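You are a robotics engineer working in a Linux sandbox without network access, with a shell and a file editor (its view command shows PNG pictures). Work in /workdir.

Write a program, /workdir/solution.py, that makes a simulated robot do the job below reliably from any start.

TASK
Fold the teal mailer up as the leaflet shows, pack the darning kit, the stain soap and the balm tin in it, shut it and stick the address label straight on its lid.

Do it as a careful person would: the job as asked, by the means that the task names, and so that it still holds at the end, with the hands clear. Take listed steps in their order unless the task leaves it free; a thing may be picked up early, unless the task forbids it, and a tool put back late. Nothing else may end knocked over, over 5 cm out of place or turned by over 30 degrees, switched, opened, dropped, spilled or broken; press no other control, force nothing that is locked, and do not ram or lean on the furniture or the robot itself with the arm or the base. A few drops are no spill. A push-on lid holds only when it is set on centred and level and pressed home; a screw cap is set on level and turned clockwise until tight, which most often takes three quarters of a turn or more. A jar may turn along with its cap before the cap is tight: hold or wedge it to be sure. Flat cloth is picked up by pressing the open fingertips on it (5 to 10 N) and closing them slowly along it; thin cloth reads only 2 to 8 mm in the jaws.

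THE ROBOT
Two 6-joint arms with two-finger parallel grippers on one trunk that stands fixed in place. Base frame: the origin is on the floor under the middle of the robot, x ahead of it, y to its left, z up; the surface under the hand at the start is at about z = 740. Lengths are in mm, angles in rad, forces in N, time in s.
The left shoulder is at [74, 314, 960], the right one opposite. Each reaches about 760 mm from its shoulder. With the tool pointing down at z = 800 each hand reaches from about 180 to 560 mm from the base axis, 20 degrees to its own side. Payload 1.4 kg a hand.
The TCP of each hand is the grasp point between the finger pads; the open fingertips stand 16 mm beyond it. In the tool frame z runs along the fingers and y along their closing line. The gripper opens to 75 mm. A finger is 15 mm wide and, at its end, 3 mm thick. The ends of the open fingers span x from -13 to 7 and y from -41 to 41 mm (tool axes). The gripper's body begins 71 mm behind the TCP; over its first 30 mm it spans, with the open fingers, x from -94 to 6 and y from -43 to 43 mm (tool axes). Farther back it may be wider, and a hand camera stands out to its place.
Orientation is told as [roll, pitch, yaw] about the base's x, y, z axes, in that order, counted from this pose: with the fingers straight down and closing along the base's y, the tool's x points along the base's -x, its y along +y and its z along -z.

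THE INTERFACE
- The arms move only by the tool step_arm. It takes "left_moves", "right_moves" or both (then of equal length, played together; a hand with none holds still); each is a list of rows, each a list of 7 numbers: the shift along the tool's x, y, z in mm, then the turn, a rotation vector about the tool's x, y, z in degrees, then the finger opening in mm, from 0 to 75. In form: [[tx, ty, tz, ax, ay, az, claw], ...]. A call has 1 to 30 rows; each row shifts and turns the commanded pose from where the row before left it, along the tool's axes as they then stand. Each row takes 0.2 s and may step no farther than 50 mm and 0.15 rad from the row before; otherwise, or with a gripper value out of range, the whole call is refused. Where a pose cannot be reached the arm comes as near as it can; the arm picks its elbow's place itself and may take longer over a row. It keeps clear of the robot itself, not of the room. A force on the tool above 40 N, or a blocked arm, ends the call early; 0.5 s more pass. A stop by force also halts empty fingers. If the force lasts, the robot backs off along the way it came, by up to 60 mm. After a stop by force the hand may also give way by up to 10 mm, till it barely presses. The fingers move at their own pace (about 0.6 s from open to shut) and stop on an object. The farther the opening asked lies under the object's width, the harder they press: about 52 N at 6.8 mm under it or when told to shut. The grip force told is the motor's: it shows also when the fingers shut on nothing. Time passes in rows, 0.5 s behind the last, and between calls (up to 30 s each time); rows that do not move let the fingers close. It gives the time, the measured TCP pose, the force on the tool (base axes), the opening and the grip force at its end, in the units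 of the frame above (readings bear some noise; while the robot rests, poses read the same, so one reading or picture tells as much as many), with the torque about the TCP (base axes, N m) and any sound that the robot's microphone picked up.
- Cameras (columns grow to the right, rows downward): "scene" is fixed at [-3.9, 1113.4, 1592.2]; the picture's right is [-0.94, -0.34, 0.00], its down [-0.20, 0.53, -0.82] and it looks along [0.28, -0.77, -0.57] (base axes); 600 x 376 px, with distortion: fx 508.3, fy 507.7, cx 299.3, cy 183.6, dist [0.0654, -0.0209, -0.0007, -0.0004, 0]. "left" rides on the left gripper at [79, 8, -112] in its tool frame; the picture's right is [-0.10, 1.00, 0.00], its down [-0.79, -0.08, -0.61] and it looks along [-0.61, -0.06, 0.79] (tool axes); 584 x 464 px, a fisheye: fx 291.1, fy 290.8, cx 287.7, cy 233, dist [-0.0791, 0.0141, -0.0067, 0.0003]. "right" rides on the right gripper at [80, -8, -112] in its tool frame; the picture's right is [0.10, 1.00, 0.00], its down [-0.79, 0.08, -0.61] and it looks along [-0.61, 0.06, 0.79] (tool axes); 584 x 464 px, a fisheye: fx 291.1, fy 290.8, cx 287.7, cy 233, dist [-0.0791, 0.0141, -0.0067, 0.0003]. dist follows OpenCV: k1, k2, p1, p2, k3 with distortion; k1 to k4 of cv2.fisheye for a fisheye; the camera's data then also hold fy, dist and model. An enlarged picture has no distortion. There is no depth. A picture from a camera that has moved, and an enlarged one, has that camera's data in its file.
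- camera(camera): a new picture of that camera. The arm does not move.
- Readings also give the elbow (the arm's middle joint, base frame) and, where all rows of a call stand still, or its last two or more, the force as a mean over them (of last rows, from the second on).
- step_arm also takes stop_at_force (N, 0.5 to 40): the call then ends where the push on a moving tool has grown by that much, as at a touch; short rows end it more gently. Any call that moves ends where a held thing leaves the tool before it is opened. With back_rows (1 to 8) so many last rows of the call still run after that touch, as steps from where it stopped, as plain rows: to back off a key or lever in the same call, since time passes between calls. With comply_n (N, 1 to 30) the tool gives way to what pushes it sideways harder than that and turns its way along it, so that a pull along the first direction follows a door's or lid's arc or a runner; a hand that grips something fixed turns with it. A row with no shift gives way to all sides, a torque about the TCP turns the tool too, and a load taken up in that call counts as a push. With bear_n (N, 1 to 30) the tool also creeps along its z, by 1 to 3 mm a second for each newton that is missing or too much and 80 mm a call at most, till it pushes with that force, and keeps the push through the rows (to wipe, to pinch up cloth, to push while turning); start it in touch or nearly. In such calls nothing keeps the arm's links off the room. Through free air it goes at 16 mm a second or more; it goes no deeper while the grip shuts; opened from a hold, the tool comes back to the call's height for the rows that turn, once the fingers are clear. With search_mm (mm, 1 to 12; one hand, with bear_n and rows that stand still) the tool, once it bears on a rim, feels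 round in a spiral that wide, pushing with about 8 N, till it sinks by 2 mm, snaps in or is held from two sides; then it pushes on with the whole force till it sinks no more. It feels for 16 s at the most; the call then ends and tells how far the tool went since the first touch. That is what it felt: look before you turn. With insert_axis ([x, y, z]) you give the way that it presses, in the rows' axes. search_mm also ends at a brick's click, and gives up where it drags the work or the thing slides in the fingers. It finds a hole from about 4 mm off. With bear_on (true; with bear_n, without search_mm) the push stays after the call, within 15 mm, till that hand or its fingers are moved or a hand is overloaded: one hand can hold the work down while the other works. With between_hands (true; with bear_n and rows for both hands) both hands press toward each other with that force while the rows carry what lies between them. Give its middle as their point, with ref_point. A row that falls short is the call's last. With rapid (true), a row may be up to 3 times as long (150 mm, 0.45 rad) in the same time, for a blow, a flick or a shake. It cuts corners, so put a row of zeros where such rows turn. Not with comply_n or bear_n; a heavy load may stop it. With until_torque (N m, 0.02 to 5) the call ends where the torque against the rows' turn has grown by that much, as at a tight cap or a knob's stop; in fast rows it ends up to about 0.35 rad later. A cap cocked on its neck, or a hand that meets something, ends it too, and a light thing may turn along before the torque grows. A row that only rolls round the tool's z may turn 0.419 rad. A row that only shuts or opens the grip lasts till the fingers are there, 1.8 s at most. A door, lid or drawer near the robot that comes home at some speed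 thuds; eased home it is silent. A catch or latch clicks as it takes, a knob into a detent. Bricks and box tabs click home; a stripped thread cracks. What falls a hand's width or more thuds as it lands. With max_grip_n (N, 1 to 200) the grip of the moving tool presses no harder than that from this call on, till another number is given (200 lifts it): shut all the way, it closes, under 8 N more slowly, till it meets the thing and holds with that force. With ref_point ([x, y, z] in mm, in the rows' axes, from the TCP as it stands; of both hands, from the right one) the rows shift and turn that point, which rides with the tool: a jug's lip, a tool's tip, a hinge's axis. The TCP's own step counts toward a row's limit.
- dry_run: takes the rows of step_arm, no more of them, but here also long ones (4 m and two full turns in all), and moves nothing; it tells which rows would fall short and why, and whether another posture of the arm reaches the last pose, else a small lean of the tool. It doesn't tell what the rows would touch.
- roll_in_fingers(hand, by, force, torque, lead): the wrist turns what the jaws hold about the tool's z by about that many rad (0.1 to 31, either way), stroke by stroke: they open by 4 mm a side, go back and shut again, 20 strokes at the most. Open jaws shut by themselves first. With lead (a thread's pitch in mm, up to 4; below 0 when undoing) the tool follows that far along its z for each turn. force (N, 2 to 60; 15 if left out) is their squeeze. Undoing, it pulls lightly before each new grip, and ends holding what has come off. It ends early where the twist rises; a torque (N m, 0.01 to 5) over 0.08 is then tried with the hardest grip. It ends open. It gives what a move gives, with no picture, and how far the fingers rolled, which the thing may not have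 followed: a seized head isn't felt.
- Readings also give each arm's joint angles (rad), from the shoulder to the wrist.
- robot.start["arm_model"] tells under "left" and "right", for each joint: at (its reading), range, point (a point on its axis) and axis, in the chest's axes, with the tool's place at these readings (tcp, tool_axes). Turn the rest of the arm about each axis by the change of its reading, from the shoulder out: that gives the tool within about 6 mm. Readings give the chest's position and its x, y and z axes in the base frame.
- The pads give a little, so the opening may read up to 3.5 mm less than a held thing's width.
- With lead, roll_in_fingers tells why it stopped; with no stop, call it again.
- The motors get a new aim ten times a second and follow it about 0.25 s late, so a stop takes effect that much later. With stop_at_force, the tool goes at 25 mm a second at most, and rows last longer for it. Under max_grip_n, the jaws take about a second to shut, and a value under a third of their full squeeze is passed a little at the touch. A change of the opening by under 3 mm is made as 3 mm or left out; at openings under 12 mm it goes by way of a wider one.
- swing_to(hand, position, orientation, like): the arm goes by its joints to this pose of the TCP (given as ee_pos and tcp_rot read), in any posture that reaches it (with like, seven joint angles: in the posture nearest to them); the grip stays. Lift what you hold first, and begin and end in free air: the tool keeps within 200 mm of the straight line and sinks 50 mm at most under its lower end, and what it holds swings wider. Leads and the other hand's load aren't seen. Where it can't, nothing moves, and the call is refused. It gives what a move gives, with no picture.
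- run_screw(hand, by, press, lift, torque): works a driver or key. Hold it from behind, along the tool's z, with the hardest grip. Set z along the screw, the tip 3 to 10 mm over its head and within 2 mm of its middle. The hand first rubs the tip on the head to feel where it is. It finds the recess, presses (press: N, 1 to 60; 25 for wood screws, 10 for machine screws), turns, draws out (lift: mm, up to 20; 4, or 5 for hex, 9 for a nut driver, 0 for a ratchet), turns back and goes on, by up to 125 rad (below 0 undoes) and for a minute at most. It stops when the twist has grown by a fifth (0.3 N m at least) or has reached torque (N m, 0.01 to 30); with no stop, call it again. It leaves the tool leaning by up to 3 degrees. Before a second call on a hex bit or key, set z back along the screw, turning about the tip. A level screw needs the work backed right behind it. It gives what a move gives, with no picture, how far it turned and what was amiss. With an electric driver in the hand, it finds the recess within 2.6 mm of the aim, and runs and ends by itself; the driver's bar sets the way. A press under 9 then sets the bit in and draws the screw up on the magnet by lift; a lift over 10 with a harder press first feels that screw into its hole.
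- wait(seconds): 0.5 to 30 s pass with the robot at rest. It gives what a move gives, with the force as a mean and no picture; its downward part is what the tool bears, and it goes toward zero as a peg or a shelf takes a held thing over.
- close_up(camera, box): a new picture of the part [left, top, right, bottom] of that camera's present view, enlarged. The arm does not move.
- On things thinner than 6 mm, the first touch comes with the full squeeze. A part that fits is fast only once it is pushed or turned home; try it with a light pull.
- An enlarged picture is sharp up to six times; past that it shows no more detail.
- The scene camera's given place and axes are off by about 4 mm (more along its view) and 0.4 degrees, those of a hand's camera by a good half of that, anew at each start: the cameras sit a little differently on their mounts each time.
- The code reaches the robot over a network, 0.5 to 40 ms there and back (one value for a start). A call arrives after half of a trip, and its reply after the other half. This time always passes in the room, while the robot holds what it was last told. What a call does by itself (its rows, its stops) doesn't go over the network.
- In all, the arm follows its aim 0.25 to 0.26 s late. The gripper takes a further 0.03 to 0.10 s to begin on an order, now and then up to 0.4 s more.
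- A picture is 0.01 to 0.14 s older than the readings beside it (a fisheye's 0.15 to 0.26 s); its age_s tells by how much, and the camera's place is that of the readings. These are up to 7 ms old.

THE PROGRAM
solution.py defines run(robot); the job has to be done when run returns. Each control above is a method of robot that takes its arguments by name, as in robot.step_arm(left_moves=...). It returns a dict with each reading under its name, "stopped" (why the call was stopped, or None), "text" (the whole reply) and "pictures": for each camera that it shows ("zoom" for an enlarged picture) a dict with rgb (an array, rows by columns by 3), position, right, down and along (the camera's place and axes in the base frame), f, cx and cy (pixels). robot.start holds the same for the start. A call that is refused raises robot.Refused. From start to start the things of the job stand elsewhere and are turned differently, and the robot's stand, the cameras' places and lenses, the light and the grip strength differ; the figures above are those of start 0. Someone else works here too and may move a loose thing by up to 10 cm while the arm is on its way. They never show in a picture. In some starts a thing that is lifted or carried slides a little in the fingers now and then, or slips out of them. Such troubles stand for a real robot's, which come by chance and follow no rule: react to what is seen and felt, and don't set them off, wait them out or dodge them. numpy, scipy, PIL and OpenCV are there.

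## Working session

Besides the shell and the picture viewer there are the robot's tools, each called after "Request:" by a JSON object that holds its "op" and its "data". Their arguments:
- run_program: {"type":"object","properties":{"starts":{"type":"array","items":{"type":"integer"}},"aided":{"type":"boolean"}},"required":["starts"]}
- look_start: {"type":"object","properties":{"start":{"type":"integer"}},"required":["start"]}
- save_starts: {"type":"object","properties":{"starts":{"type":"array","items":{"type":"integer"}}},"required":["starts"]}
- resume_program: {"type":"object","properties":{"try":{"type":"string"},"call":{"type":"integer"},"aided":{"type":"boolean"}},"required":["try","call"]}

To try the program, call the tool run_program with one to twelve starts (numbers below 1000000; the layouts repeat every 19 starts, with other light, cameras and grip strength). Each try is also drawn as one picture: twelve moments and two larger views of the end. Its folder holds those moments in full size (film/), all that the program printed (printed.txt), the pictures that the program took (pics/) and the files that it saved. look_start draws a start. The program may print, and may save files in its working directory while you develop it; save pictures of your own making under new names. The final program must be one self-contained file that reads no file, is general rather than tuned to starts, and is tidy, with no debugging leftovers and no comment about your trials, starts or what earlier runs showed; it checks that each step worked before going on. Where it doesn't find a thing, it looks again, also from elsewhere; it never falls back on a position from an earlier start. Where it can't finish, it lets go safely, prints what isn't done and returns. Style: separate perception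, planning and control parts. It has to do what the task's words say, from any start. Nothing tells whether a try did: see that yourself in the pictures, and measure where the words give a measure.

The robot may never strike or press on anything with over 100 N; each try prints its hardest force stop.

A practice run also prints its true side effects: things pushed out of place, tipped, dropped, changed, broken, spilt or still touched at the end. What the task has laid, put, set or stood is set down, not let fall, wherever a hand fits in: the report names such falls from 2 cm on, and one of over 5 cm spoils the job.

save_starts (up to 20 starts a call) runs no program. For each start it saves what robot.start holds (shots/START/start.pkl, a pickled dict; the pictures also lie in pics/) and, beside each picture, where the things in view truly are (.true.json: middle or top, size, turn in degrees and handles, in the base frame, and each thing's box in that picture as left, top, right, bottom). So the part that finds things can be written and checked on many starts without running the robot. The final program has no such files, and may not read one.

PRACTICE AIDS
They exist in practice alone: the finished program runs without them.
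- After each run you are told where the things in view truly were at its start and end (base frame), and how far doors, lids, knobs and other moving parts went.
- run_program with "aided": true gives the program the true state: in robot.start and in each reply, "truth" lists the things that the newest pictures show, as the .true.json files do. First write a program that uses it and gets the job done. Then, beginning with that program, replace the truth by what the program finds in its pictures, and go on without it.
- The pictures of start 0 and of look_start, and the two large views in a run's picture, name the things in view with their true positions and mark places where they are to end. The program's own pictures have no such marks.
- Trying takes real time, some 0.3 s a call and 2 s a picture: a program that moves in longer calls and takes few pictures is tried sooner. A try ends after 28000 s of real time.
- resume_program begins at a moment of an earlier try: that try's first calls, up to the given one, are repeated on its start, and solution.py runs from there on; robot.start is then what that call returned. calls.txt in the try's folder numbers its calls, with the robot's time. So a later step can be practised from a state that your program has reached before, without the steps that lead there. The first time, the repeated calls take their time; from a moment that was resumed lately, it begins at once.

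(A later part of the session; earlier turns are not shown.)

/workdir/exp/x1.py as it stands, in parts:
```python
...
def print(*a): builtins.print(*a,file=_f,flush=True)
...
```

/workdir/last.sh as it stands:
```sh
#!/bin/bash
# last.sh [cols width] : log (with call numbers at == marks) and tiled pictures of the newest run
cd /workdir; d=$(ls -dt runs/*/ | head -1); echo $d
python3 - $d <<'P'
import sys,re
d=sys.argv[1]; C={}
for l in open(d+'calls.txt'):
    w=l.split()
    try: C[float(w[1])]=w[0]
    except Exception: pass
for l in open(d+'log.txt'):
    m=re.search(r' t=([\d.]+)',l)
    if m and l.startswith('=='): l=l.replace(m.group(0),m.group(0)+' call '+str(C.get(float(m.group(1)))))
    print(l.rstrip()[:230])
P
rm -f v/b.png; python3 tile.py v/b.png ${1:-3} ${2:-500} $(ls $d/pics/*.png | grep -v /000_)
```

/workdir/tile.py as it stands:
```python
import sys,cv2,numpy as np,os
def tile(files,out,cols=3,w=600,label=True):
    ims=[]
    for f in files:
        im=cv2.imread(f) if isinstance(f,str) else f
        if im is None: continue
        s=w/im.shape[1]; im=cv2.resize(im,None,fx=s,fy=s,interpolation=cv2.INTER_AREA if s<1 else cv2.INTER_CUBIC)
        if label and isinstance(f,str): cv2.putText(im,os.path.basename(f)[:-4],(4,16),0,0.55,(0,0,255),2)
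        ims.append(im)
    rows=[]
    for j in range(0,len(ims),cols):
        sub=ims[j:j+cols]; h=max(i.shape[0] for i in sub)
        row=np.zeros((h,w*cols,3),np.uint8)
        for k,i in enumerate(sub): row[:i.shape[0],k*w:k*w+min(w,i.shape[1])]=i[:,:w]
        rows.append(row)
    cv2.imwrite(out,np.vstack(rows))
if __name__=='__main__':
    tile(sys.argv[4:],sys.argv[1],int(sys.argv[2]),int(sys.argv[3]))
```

Request:
{"op": "resume_program", "data": {"try": "080_start9", "call": 237, "aided": true}}

```text
start 9: the program ran to its end; ended at 527 s after 24 calls; force stops 0; side effects: none; picture: runs/082_start9/film.png
truly, at the start (base frame, mm): teal mailer middle [436.0, 37.0, 741.0], turned -104.0 degrees; darning kit middle [434.0, 381.0, 748.0], turned -53.0 degrees; teal mailer inside top [440.0, 36.0, 743.0], turned -104.0 degrees; stain soap middle [655.0, 276.0, 748.0], turned -172.0 degrees; balm tin middle [629.0, 367.0, 748.0], turned 85.0 degrees; address label middle [432.0, -355.0, 815.0], turned -90.0 degrees; teal mailer left front ear middle [373.0, 185.0, 741.0], turned to -0.0 degrees (shut 90.0, open 0.0); label feeder middle [470.0, -354.0, 777.0], turned -90.0 degrees; teal mailer left wall top middle [478.0, 207.0, 741.0], turned to 0.0 degrees (shut 90.0, open 0.0); teal mailer left inner wall middle [486.0, 243.0, 741.0], turned to 0.0 degrees (shut 90.0, open 0.0); teal mailer left outer wall middle [469.0, 171.0, 741.0], turned to 0.0 degrees (shut 90.0, open 0.0); teal mailer front wall middle [341.0, 60.0, 741.0], turned to 0.0 degrees (shut 90.0, open 0.0); teal mailer right inner wall middle [385.0, -168.0, 741.0], turned to 0.0 degrees (shut 90.0, open 0.0); teal mailer left back ear middle [560.0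, 139.0, 741.0], turned to 0.0 degrees (shut 90.0, open 0.0); teal mailer right wall top middle [394.0, -133.0, 741.0], turned to 0.0 degrees (shut 90.0, open 0.0); teal mailer right front ear middle [311.0, -65.0, 741.0], turned to -0.0 degrees (shut 90.0, open 0.0)
truly, at the end (base frame, mm): darning kit middle [434.0, 381.0, 748.0], turned -53.0 degrees; stain soap middle [655.0, 276.0, 748.0], turned -172.0 degrees; balm tin middle [629.0, 367.0, 748.0], turned 85.0 degrees; address label middle [402.0, 28.0, 809.0], turned -92.0 degrees; teal mailer right wall top middle [393.0, -72.0, 810.0], turned to 87.9 degrees (shut 90.0, open 0.0); teal mailer left wall top middle [403.0, 128.0, 809.0], turned to 92.7 degrees (shut 90.0, open 0.0); teal mailer right outer wall middle [393.0, -75.0, 776.0], turned to 89.6 degrees (shut 90.0, open 0.0); teal mailer right inner wall middle [393.0, -68.0, 776.0], turned to 91.5 degrees (shut 90.0, open 0.0); teal mailer right lid wing middle [395.0, -58.0, 782.0], turned to 103.1 degrees (shut 90.0, open 0.0); teal mailer left front ear middle [368.0, 130.0, 774.0], turned to 89.6 degrees (shut 90.0, open 0.0); teal mailer left outer wall middle [403.0, 132.0, 776.0], turned to 89.6 degrees (shut 90.0, open 0.0); teal mailer left lid wing middle [403.0, 115.0, 782.0], turned to 102.4 degrees (shut 90.0, open 0.0); teal mailer left inner wall middle [403.0, 125.0, 776.0], turned to 86.7 degrees (shut 90.0, open 0.0); teal mailer lid middle [399.0, 28.0, 807.0], turned to 91.4 degrees (shut 90.0, open 0.0); teal mailer front wall middle [334.0, 31.0, 775.0], turned to 89.7 degrees (shut 90.0, open 0.0); teal mailer tuck flap middle [337.0, 31.0, 774.0], turned to 88.2 degrees (shut 90.0, open 0.0)
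truly, parts that move: teal mailer left front ear turns from 90 (shut) to 0 (open) degrees: -0 at the start, -0 to 89.6 on the way, 89.6 at the end; teal mailer left wall top turns from 90 (shut) to 0 (open) degrees: 0 at the start, 0 to 92.7 on the way, 92.7 at the end; teal mailer left inner wall turns from 90 (shut) to 0 (open) degrees: 0 at the start, 0 to 86.7 on the way, 86.7 at the end; teal mailer left outer wall turns from 90 (shut) to 0 (open) degrees: 0 at the start, 0 to 89.6 on the way, 89.6 at the end; teal mailer front wall turns from 90 (shut) to 0 (open) degrees: 0 at the start, 0 to 89.7 on the way, 89.7 at the end; teal mailer right inner wall turns from 90 (shut) to 0 (open) degrees: 0 at the start, 0 to 91.5 on the way, 91.5 at the end; teal mailer left back ear turns from 90 (shut) to 0 (open) degrees: 0 at the start, 0 to 0 on the way, 0 at the end; teal mailer right wall top turns from 90 (shut) to 0 (open) degrees: 0 at the start, 0 to 87.9 on the way, 87.9 at the end
```

```bash
cd /workdir && ./last.sh 5 380 | sed -E 's/ (lbe|lfe|rbe|rfe|li|lo|lt|ri|ro|rt|F|lw|rw|B)=[-0-9.]+//g'
```

```text
runs/082_start9/
[([409.0, 30.0, 881.0], -2.0, 38, [855.0, 908.0])]
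down tip [26.8  3.1 54.9] err [0.5 3.  4.9] F [0.  0.6 0.6] w0.2 | L=91.4 T=88.2
[([410.0, 32.0, 843.0], -2.0, 37, [816.0, 870.0])]
down tip [24.4  2.  44.1] err [1.4 1.9 4.1] F [0.4 0.1 0.8] w0.2 | L=91.4 T=88.2
[([411.0, 29.0, 835.0], -2.0, 33, [810.0, 859.0])]
down tip [18.1  2.3 28.9] err [2.  2.2 4. ] F [0.1 0.1 0.4] w0.2 | L=91.4 T=88.2
[([408.0, 30.0, 827.0], -2.0, 20, [810.0, 844.0])]
down tip [14.8  2.3 16.6] err [1.9 2.2 4.7] F [0.8 0.8 0.5] w0.2 | L=91.4 T=88.2
[([406.0, 29.0, 821.0], -2.0, 8, [810.0, 831.0])]
down tip [14.2  1.3 10.4] err [2.  1.2 5.3] F [0.2 0.5 0.9] w0.2 | [400.0, 29.0, 742.0] -3 t0 L=91.4 T=88.2
[([405.0, 28.0, 817.0], -2.0, 2, [809.0, 825.0])]
== laid t=511.5 call 250 [400.0, 29.0, 742.0] -3 t0 L=91.4 T=88.2
press tip [82.5 -3.  14. ] err [12.1 -2.8 13.9] F [0.2 0.2 0.7] w0.0 | [400.0, 29.0, 742.0] -3 t0 L=91.4 T=88.2
out tip [-22.8   1.4  10.3] err [2.1 1.3 3.2] F [ 0.4  0.2 -0.2] w10.3 | [398.0, 28.0, 741.0] -3 t0 L=91.4 T=88.2
[([402.0, 28.0, 809.0], -2.0, 2, [807.0, 811.0])]
[([402.0, 28.0, 809.0], -2.0, 2, [807.0, 811.0])]
[([402.0, 28.0, 809.0], -2.0, 2, [807.0, 811.0])]
== stuck t=526.6 call 261 L=91.4 T=88.2
```

View /workdir/v/b.png

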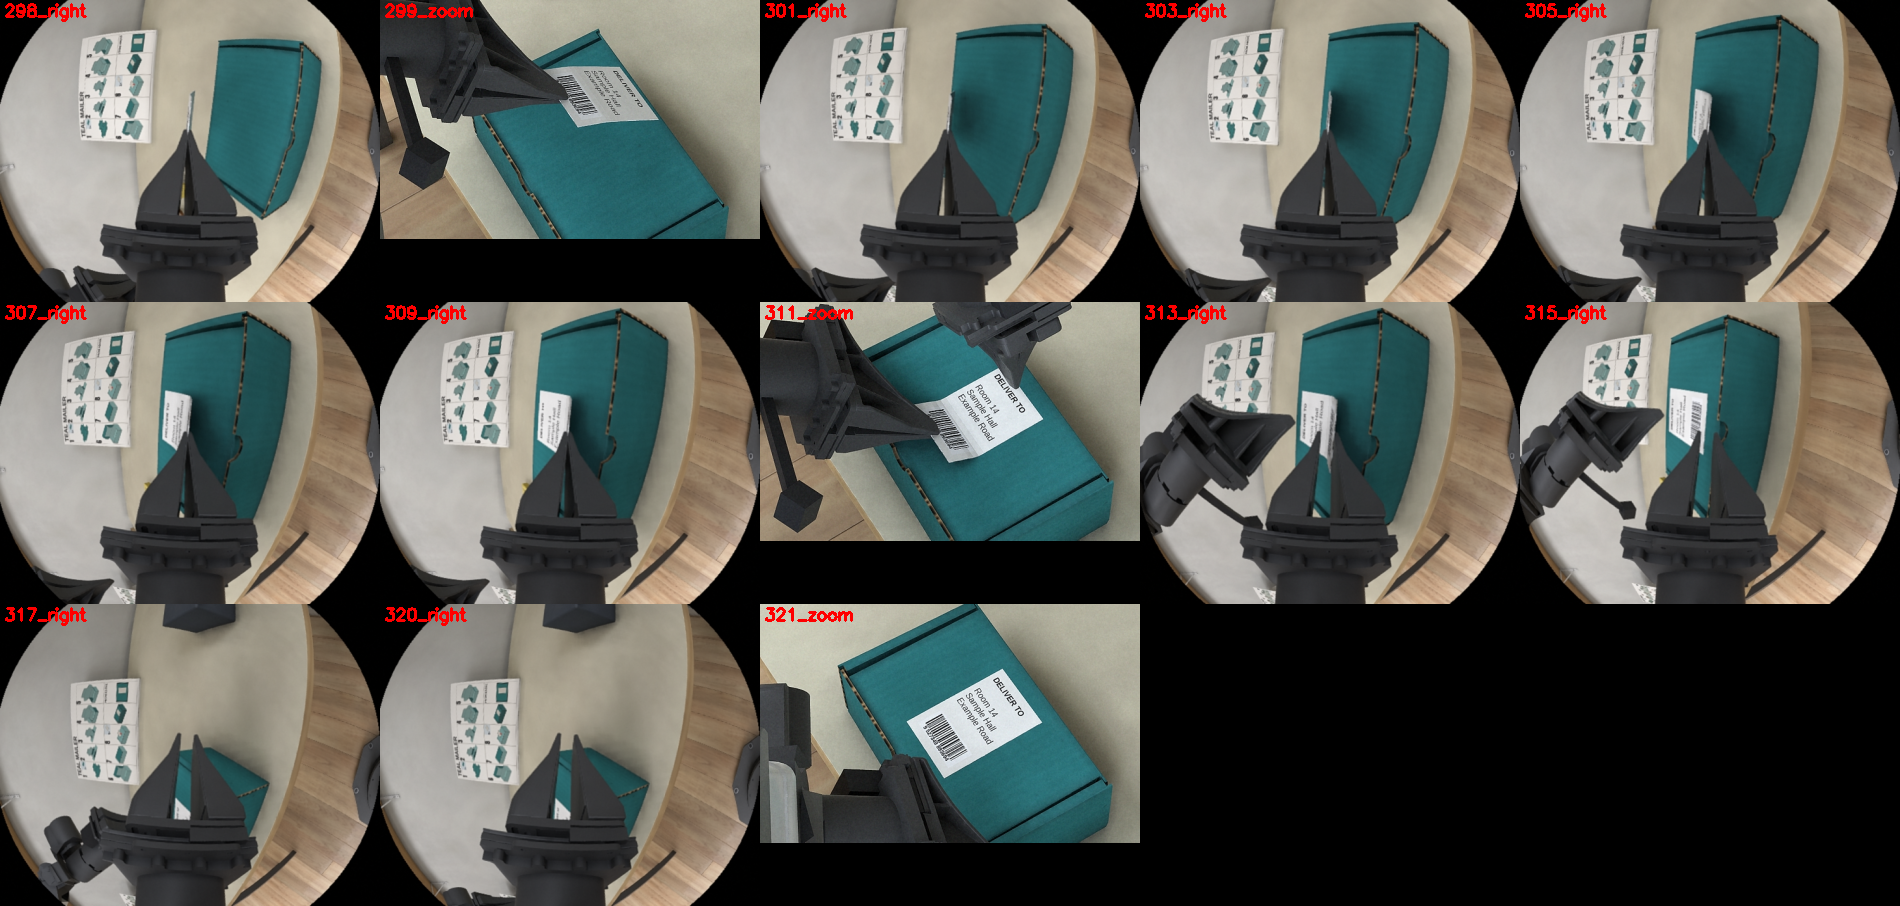

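```bash
cd /workdir
sed -n 20,40p lay.py; python3 lay.py; ls v | head -30
```

```text
        rect(T[k]['centre'],T[k]['yaw'],a,b,col)
    if 'address label' in T:
        l=T['address label']; rect(l['centre'],l['yaw'],120,118,(60,60,60),(0,38)); rect(l['centre'],l['yaw'],60,90,(200,200,200))
    for y in(300,-300): cv2.circle(im,tuple(px(np.array([[60,y,0]]))[0].tolist()),8,(0,0,0),-1)
    cv2.rectangle(im,(0,0),(309,224),(0,0,0)); cv2.putText(im,str(n),(4,16),0,.5,(0,0,255),2); tiles.append(im)
  tiles.append(tiles[0]*0)
  cv2.imwrite('v/a.png',np.vstack([np.hstack(tiles[i:i+5]) for i in range(0,20,5)]))
a.png
b.png
scenes0.png
scenes1.png
```

```bash
cd /workdir && cat > show.py <<'E'
import sys,inspect,os; sys.path.insert(0,'/workdir/exp'); os.chdir('/tmp')
import sm
for n in sys.argv[1:]:
    o=getattr(sm,n); print(inspect.getsource(o).rstrip() if callable(o) else f'{n}={o}')
E
python3 show.py scoop2 lidgrip s_wing s_press s_back fgrip sweep hold c_present rollway r_raise sounds finger fway k_back k_front k_backear dgrip k_swap k_roll k_home; cat exp/gen.py | head -30
```

```text
def scoop2(x,M,say,depth=16,t0=12,lift=19,rdepth=14):
    """left wing, right hand blocks the right wing"""
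    E=M@pose((197,150,0)); R0=tool_axes((0,0,-1),(-1,0,0)); P=(-6,37.5,16)
    def w(Y,z,t,tw=0,yaw=10): return at(E,'left',(6,Y,z),rot(EZ,-yaw)@rot(EX,-t)@rot(EY,-tw)@R0,P)
    def b(Y,z): return tip(M,(203,-150-Y,z),rot(EX,5)@rot(EY,-22)@R0,(7,3,16))
    x.move(left=Way(w(18,35,t0),75),right=Way(b(18,35),0),rest=1); x.move(left=w(13,8,t0),right=b(13,8))
    x.move(left=w(13,-5,t0),right=b(13,-5),speed=50)
    x.move(left=w(-depth,-3,t0),right=b(-rdepth,-3),speed=50); say('in')
    x.go('left',w(-depth,lift,t0),speed=50); say('lift')
    x.go('left',w(-depth,lift,t0,32),speed=50); say('twist')
    x.go('left',w(-depth,lift,56,32),speed=50); say('tilt')
    x.go('left',w(-32,lift-7,58,10,-12),speed=50); say('slide')
    x.go('right',[b(13,5),b(13,40)])
def lidgrip(M,B,phi,opening=0,out=0,b=33):
    L=M@hinge((64,0,1.5),EY,-B)@hinge((132.5,0,1.5),EY,B-phi)
    return Way(L@pose((194,76,0),rot(EZ,-b)@rot(EX,-90)@tool_axes((0,0,-1),(-1,0,0)))@pose((0,0,-16-out)),opening)
def s_wing(x,G=pose((350,10,740),rot(EZ,12))):
    drag(x,G); x.pic('scene',[290,170,400,260]); M=x.M()
    scoop2(x,M,lambda t:None); mark(x,'scooped')
def s_press(x):
    x.pic('scene',[200,150,400,330]); M=x.M()
    press(x,'right',M,(-12,-60),tool_axes((.8,.4,-1),(0,-1,0)),18); mark(x,'wing')
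def s_back(x,G=pose((435,15,740),rot(EZ,-8))):
    M=x.M()
    x.go('left',[slot(M,p) for p in (10,20,35,50,65,80,95)]+[lidgrip(M,95,102,30),lidgrip(M,102,110,0)],rest=3); x.say('grip','left',M); x.clear('grip',M,back=102,lid=8)
    unpress(x,'right',(-20,-60,25)); x.go('right',shifted(x['right'].aim,(0,-130,40)))
    x.goal=G; x.go('left',[lidgrip(G,112,120),lidgrip(G,126,135),lidgrip(G,141,150),Way(push=(0,0,-3))],speed=60,turn=20,rest=2); x.say('over','left',G)
    x.clear('over',G,back=140,lid=9); look(x,(0,0,60)); x.take(x.robot.wait(seconds=30)); x.say('held','left',G)
    x.go('left',[Way(push=(0,0,0)),lidgrip(G,120,125),lidgrip(G,100,102)],rest=2); x.say('up','left',G); mark(x,'back done')
def fgrip(M,F,r=32,e=0,opening=None,out=0,b=30,Y=-60):
    W=M@hinge((-64,0,1.5),EY,F)
    return Way(W@pose((-64-r,Y,1.5),rot(EY,e)@tool_axes((cosd(b),sind(b),0),(0,-1,0)))@pose((0,0,-16-out)),opening)
def sweep(x,h,name,M,end=170,hold=15):
    if name=='front':
        def e(a,**k): return M@mirror(h,ear(-1,a,lean(10,-40,160),**k))
        A0=[e(-45,rho=90,z=90),e(-45,rho=75,z=30),e(-45,rho=54)]
    else:
        def e(a,**k): return M@mirror(h,backear(a,52,28,0,15,**k))
        A0=[e(30,rho=120,z=60),e(-18,rho=100,z=25),e(-32,rho=52)]
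    x.go(h,[Way(A0[0],0)]+A0[1:],rest=1); x.fold()
    x.go(h,[e(a) for a in (-10,20,50,75,100,125,145,end)],speed=70,rest=2); x.say(name+' ear',h,M)
    x.take(x.robot.wait(seconds=hold))
    x.go(h,[e(135),e(110),e(85),e(70,off=15),e(70,rho=60,off=70,z=70)],speed=100,rest=2); look(x,(0,0,40),200); mark(x,name+' ear')
def hold(G,B,force=0):
    """left hand on the lid, pushing along the back wall"""
    return Way(lidgrip(G,B,B).T,push=G[:3,:3]@vec(-cosd(B),0,-sind(B))*force)
def c_present(x,h='right',tilt=9,pivot=200,z=25):
    M=x.M(); o=other(h); A=x[o].aim; s=side(h); push=x[o].push
    def u(Y,z): return Way(M@mirror(h,tip(np.eye(4),(-10,Y,z),rot(EZ,15)@rot(EX,-52)@rot(EY,-10)@NAT,(0,37.5,16))),75)
    x.go(h,[u(270,100),u(258,z)])
    x.go(o,[Way(push=(0,0,0)),M@hinge((0,-s*pivot,0),EX,s*tilt)@inv(M)@A],rest=2,turn=15); x.say('rolled',o,M); look(x,(0,s*120,40),200); print('height',cz(x,h[0]+'i'))
    x.go(h,u(198,z),rest=1,speed=80); x.say('under',h,M)
    x.go(o,[A,Way(push=push)],rest=1,turn=15); x.say('back',o,M); mark(x,'presented')
def rollway(M,h,o,i,t,w,X=-10,r=42,fw=10,yaw=0,f=0):
    R=rot(EY,-fw)@rot(EX,-t)@rot(EZ,-yaw)@NAT
    T=tipat(np.eye(4),flap(o,i,r)+(X,0,0),R,(7*sind(yaw)*np.interp(i,[90,130],[0,1]),w/2,16))
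    a=o+i
    return Way(M@mirror(h,T),w,M[:3,:3]@vec(0,-side(h)*sind(a),cosd(a))*f)
def r_raise(x,h,fw=24):
    M=x.M()
    def r(*a,**k): return rollway(M,h,*a,**k)
    x.go(h,[r(22,0,55,75,-12,27,fw=10,f=2),r(36,0,55,75,-14,25,fw=12,f=3),r(55,0,44,75,-22,30,fw=fw,f=2),r(72,0,32,75,-25,35,fw=fw,f=2),r(92,0,24,75,-25,35,fw=fw,f=2)],speed=70,rest=2); x.say('raised',h,M)
    x.go(h,[r(70,0,35,75,-25,40,fw=fw),r(45,0,48,75,-25,45,fw=fw),r(36,0,50,75,-25,110,fw=10)],speed=110,rest=1); mark(x,'raised')
def sounds(x): return [l for l in x.reply['text'].split('\n') if 'sound' in l or 'click' in l]
def finger(h,o,i,t,w,X=-25,r=46,fw=25,yaw=0,off=3):
    R=rot(EX,-t)@rot(EZ,-yaw)@rot(EY,-fw)@NAT
    return mirror(h,tipat(np.eye(4),flap(o,i,r,off)+(X,0,0),R,(0,-w/2,16)))
def fway(M,h,o,i,t,w,f=0,**k):
    a=o+i; return Way(M@finger(h,o,i,t,w,**k),w,M[:3,:3]@vec(0,-side(h)*sind(a),cosd(a))*f)
def k_back(x,G=pose((425,5,740),rot(EZ,-20)),end=154,force=24,hold_s=12):
    x.goal=G; x.go('left',[Way(lidgrip(G,125,132).T,push=(0,0,0)),lidgrip(G,141,148),Way(push=(0,0,-3))],speed=60,turn=20,rest=2); x.say('over','left',G)
    look(x,(0,0,60)); M=x.M(); R=lean(3,12,215); x.fold(back=138,lid=8)
    def p(B,off=0,r=56): return tipat(M,apply(hinge((64,0,1.5),EY,-B),(64+r,-40,-off)),R)
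    x.go('right',[Way(tip(M,(40,-170,130),R),0),p(138,50),p(138,6)],rest=1); x.say('above','right',M); x.fold()
    for B,f in ((141,8),(146,16),(150,22),(end,force)):
        x.move(right=Way(p(B),push=M[:3,:3]@vec(-.25,0,-1)*f),left=Way(lidgrip(M,B,min(B+4,155)).T,push=(0,0,-2)),speed=50,rest=3); x.say('back %d'%f,'right',M)
    for i in range(3):
        x.take(x.robot.wait(seconds=hold_s/3)); x.say('held','right',M)
    look(x,(0,0,60))
    x.go('right',[Way(p(146),push=(0,0,0)),p(138,10),p(138,50),tip(M,(40,-170,130),R)],rest=1); x.say('off','left',M)
    x.goal=G=pose((405,10,740),rot(EZ,25)); x.go('left',[Way(lidgrip(M,125,130).T,push=(0,0,0)),lidgrip(G,102,104)],rest=2,speed=80,turn=25); x.say('up','left',G); mark(x,'back done')
def k_front(x,G=pose((400,10,740),rot(EZ,33)),B=88,G2=pose((400,10,740),rot(EZ,-6))):
    def Tp(G,t): return G@hinge((112,0,0),EY,t)
    x.goal=G
    x.move(left=[lidgrip(G,B+4,B+4)]+[lidgrip(Tp(G,t),b,b) for t,b in ((10,80),(26,74))],rest=2,speed=80,turn=20); x.say('tipped','left',G); look(x,(0,0,60))
    Mt=Tp(G,26); tilt=26
    if not FAKE:
        t=[t for t in x.truth if t['name']=='teal mailer'][0]; Mt=pose(t['centre'],rot(EZ,t['yaw']+90)@rot(EY,t['tilt']))@pose((0,0,-1.5)); tilt=t['tilt']
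        G=pose(apply(Mt,(112,0,0))*(1,1,0)+(0,0,740),rot(EZ,t['yaw']+90))@pose((-112,0,0))
    x.goal=Mt; x.fold(back=B,left_back_ear=-44,right_back_ear=-44)
    to(x,right=fgrip(Mt,0,30,50-tilt,75,90,Y=-66).T)
    x.go('right',[fgrip(Mt,0,30,50-tilt,75,70,Y=-66),fgrip(Mt,0,30,50-tilt,Y=-66)],rest=1); x.fold(); x.goal=G
    x.go('right',fgrip(Mt,0,30,50-tilt,0,Y=-66),rest=2); x.say('pinch','right',G)
    S=((16,40),(7,65),(0,88)); G1=pose((400,10,740),rot(EZ,33))
    x.move(right=[fgrip(Tp(G,t),F,30,Y=-66) for t,F in S]+[Way(push=(0,0,-8))],left=[hold(Tp(G1,t),B-t/2) for t,F in S]+[hold(G1,B,4)],rest=2,turn=25)
    x.say('down','right',G); look(x,(0,0,60)); mark(x,'front 88')
    A=x['left'].aim; x.go('left',[Way(push=(0,0,0)),Way(opening=50),A@pose((0,0,-100))])
    x.goal=G=G2; x.go('left',Way(tip(G,(0,280,170),lean(10,-30,150)),0))
    x.go('right',[Way(G@wallgrip(90,r=30,Y=-66),push=(0,0,-2)),Way(push=(0,0,-14))],speed=60,turn=20,rest=2); x.say('hold','right',G); look(x,(0,0,40),200); mark(x,'held')
def k_backear(x,h,hold=8,end=170):
    M=x.M(); x.fold(back=92,front=90,**{h+' back ear':-44})
    def e(a,**k): return M@mirror(h,backear(a,52,28,0,15,**k))
    def p(X,Y,z): return M@mirror(h,tipat(np.eye(4),(X,Y,z),rot(EX,-52)@rot(EY,-15)@NAT))
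    x.go(h,[Way(p(60,230,60),0),p(138,190,25),p(135,135,12)],rest=1); x.say('behind',h,M); x.fold()
    for P in ([p(100,138,12),p(72,143,12)],[e(15,z=12)],[e(35,z=12)],[e(a) for a in (50,75,100)],[e(a) for a in (125,145,end)]):
        x.go(h,P,speed=70,rest=2); x.say('back ear',h,M)
    x.take(x.robot.wait(seconds=hold))
    x.go(h,[e(135),e(110),e(85),e(70,off=15),e(70,rho=60,off=70,z=70)],speed=100,rest=2); look(x,(0,0,40),200); mark(x,'back ear')
def dgrip(h,X=-15,z=35,fw=25,out=0): return mirror(h,tipat(np.eye(4),(X,99.5,z),rot(EY,-fw)@NAT))@pose((0,0,-out))
def k_swap(x,G=pose((400,62,740),rot(EZ,8))):
    M=x.M(); x.fold(back=90,front=88,left_outer=90,left_top=90,left_inner=90,left_front_ear=90,left_back_ear=90,right_back_ear=-35)
    x.go('left',[Way(M@dgrip('left',z=100),40),M@dgrip('left')],rest=1); x.go('left',Way(opening=0),rest=2); x.say('pinch','left',M)
    A=x['right'].aim; x.go('right',[Way(push=(0,0,0)),Way(opening=40),A@pose((0,0,-80)),shifted(A@pose((0,0,-80)),(20,-90,30))],rest=1); x.say('free','left',M)
    x.goal=G; x.fold(); x.go('left',[Way(G@dgrip('left'),push=(0,0,-2)),Way(push=(0,0,-14))],speed=60,turn=20,rest=2); x.say('hold','left',G); look(x,(0,0,40),200); mark(x,'swapped')
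def k_roll(x,h,X=-20):
    look(x,(0,side(h)*80,60),200); M=x.M()
    def r(o,i,t,w,f=0,**k): return fway(M,h,o,i,t,w,f,**{'X':X,'fw':22,**k})
    x.go(h,[r(34,0,42,0,r=95,fw=15),r(36,0,42,0,r=42,fw=15),r(55,0,36,20,2,r=42,fw=20),r(75,0,25,50,2,r=44),r(92,0,15,75,2,r=45),r(92,30,8,75,4,r=45),r(92,65,0,75,4,r=45),r(92,100,-7,75,4,r=45,off=1),r(91,130,-7,66,3,r=48,off=0),r(90,156,-3,36,2,r=48,off=0)],speed=70,rest=2); x.say('roll',h,M)
    x.go(h,Way(M@dgrip(h,X,32,22)@pose((0,-side(h)*3,0)),0,(0,0,0)),rest=3); x.say('pinch',h,M); print(sounds(x))
    for i in range(5):
        if x[h].width<10: break
        x.go(h,[Way(opening=x[h].width+7),M@dgrip(h,X,15,22)@pose((0,-side(h)*2,0))],rest=1); x.say('lower',h,M)
        x.go(h,Way(opening=0),rest=3); x.say('again',h,M); print(sounds(x))
    x.take(x.robot.wait(seconds=4)); x.say('wait',h,M); x.wall=side(h)*apply(inv(M)@x[h].pose,(0,0,10))[1]; x.Mw=M@pose((0,side(h)*(x.wall-99.5),0))
    x.go(h,Way(opening=30),rest=3); x.say('open',h,M); print(sounds(x)); mark(x,'rolled')
def k_home(x,h,X=-5):
    M=x.Mw
    def p(z,Y=96.5,yaw=90): return M@mirror(h,tipat(np.eye(4),(X,Y,z),rot(EY,-15)@rot(EZ,yaw)@NAT))
    x.go(h,[M@dgrip(h,-20,92,22),Way(p(90),0),p(79)],rest=1); x.say('over',h,M)
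    for f in (3,10,18):
        x.go(h,Way(p(70),push=(0,0,-f)),speed=40,rest=2); x.say('press %d'%f,h,M); print('   ',sounds(x))
    x.go(h,[Way(push=(0,0,0)),p(110),p(130,220,0)],rest=2); look(x,(0,0,50),200); mark(x,'home')
from clear import *
def sind(a): return np.sin(np.radians(a))
def cosd(a): return np.cos(np.radians(a))
def mirror(h,T):
    S=np.diag([1.,SIDE[h],1,1]); return S@T@S
def wallgrip(F=90,b=30,Y=-60,r=36):
    return hinge((-64,0,1.5),EY,F)@pose((-64-r,Y,1.5),tool_axes((cosd(b),sind(b),0),(0,-1,0)))@pose((0,0,-16))
def ear(s,a,R,rho=42,z=14,off=7):
    """s=-1 front, +1 back (left side)"""
    return tipat(np.eye(4),(s*(64-rho*sind(a)+off*cosd(a)),100+rho*cosd(a)+off*sind(a),z),R)
def flap(o,i,r=45,off=2):
    """point on the outer face of the inner wall: outer wall at o, top creases together at i"""
    T=panel_pose('left inner',{'left outer':o,'left top':i/2,'left inner':i/2})
    return apply(T,(0,178+r,-off))
def roll(o,i,t,w,X=0,r=40,tw=0,yaw=0):
    p=flap(o,i,r)+(X,0,0)
    return tipat(np.eye(4),p,rot(EZ,-yaw)@rot(EX,-t)@rot(EY,-tw)@tool_axes((0,0,-1),(-1,0,0)),(0,w/2,16))
NAT=tool_axes((0,0,-1),(-1,0,0))
def backear(a,l0=50,l1=30,yaw=0,pitch=0,rho=42,z=14,off=7):
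    l=np.interp(a,[60,120],[l0,l1])
    return ear(1,a,rot(EZ,yaw+.6*max(a-90,0))@rot(EX,-l)@rot(EY,-pitch)@NAT,rho,z,off)
def frontpush(F,b=30,Y=-50,pitch=5,r=50,w=24):
    p=apply(hinge((-64,0,1.5),EY,F),(-64-r,Y,0))
    R=rot(EY,-pitch)@tool_axes((0,sind(b),-cosd(b)),(0,-1,0))
    return tipat(np.eye(4),p,R,(0,-np.sign(R[0,1])*w/2,16))
def bothears(pitch=26,z=3,X=0,Y=101):
    return tipat(np.eye(4),(X,Y,z),rot(EY,-pitch)@NAT)
```

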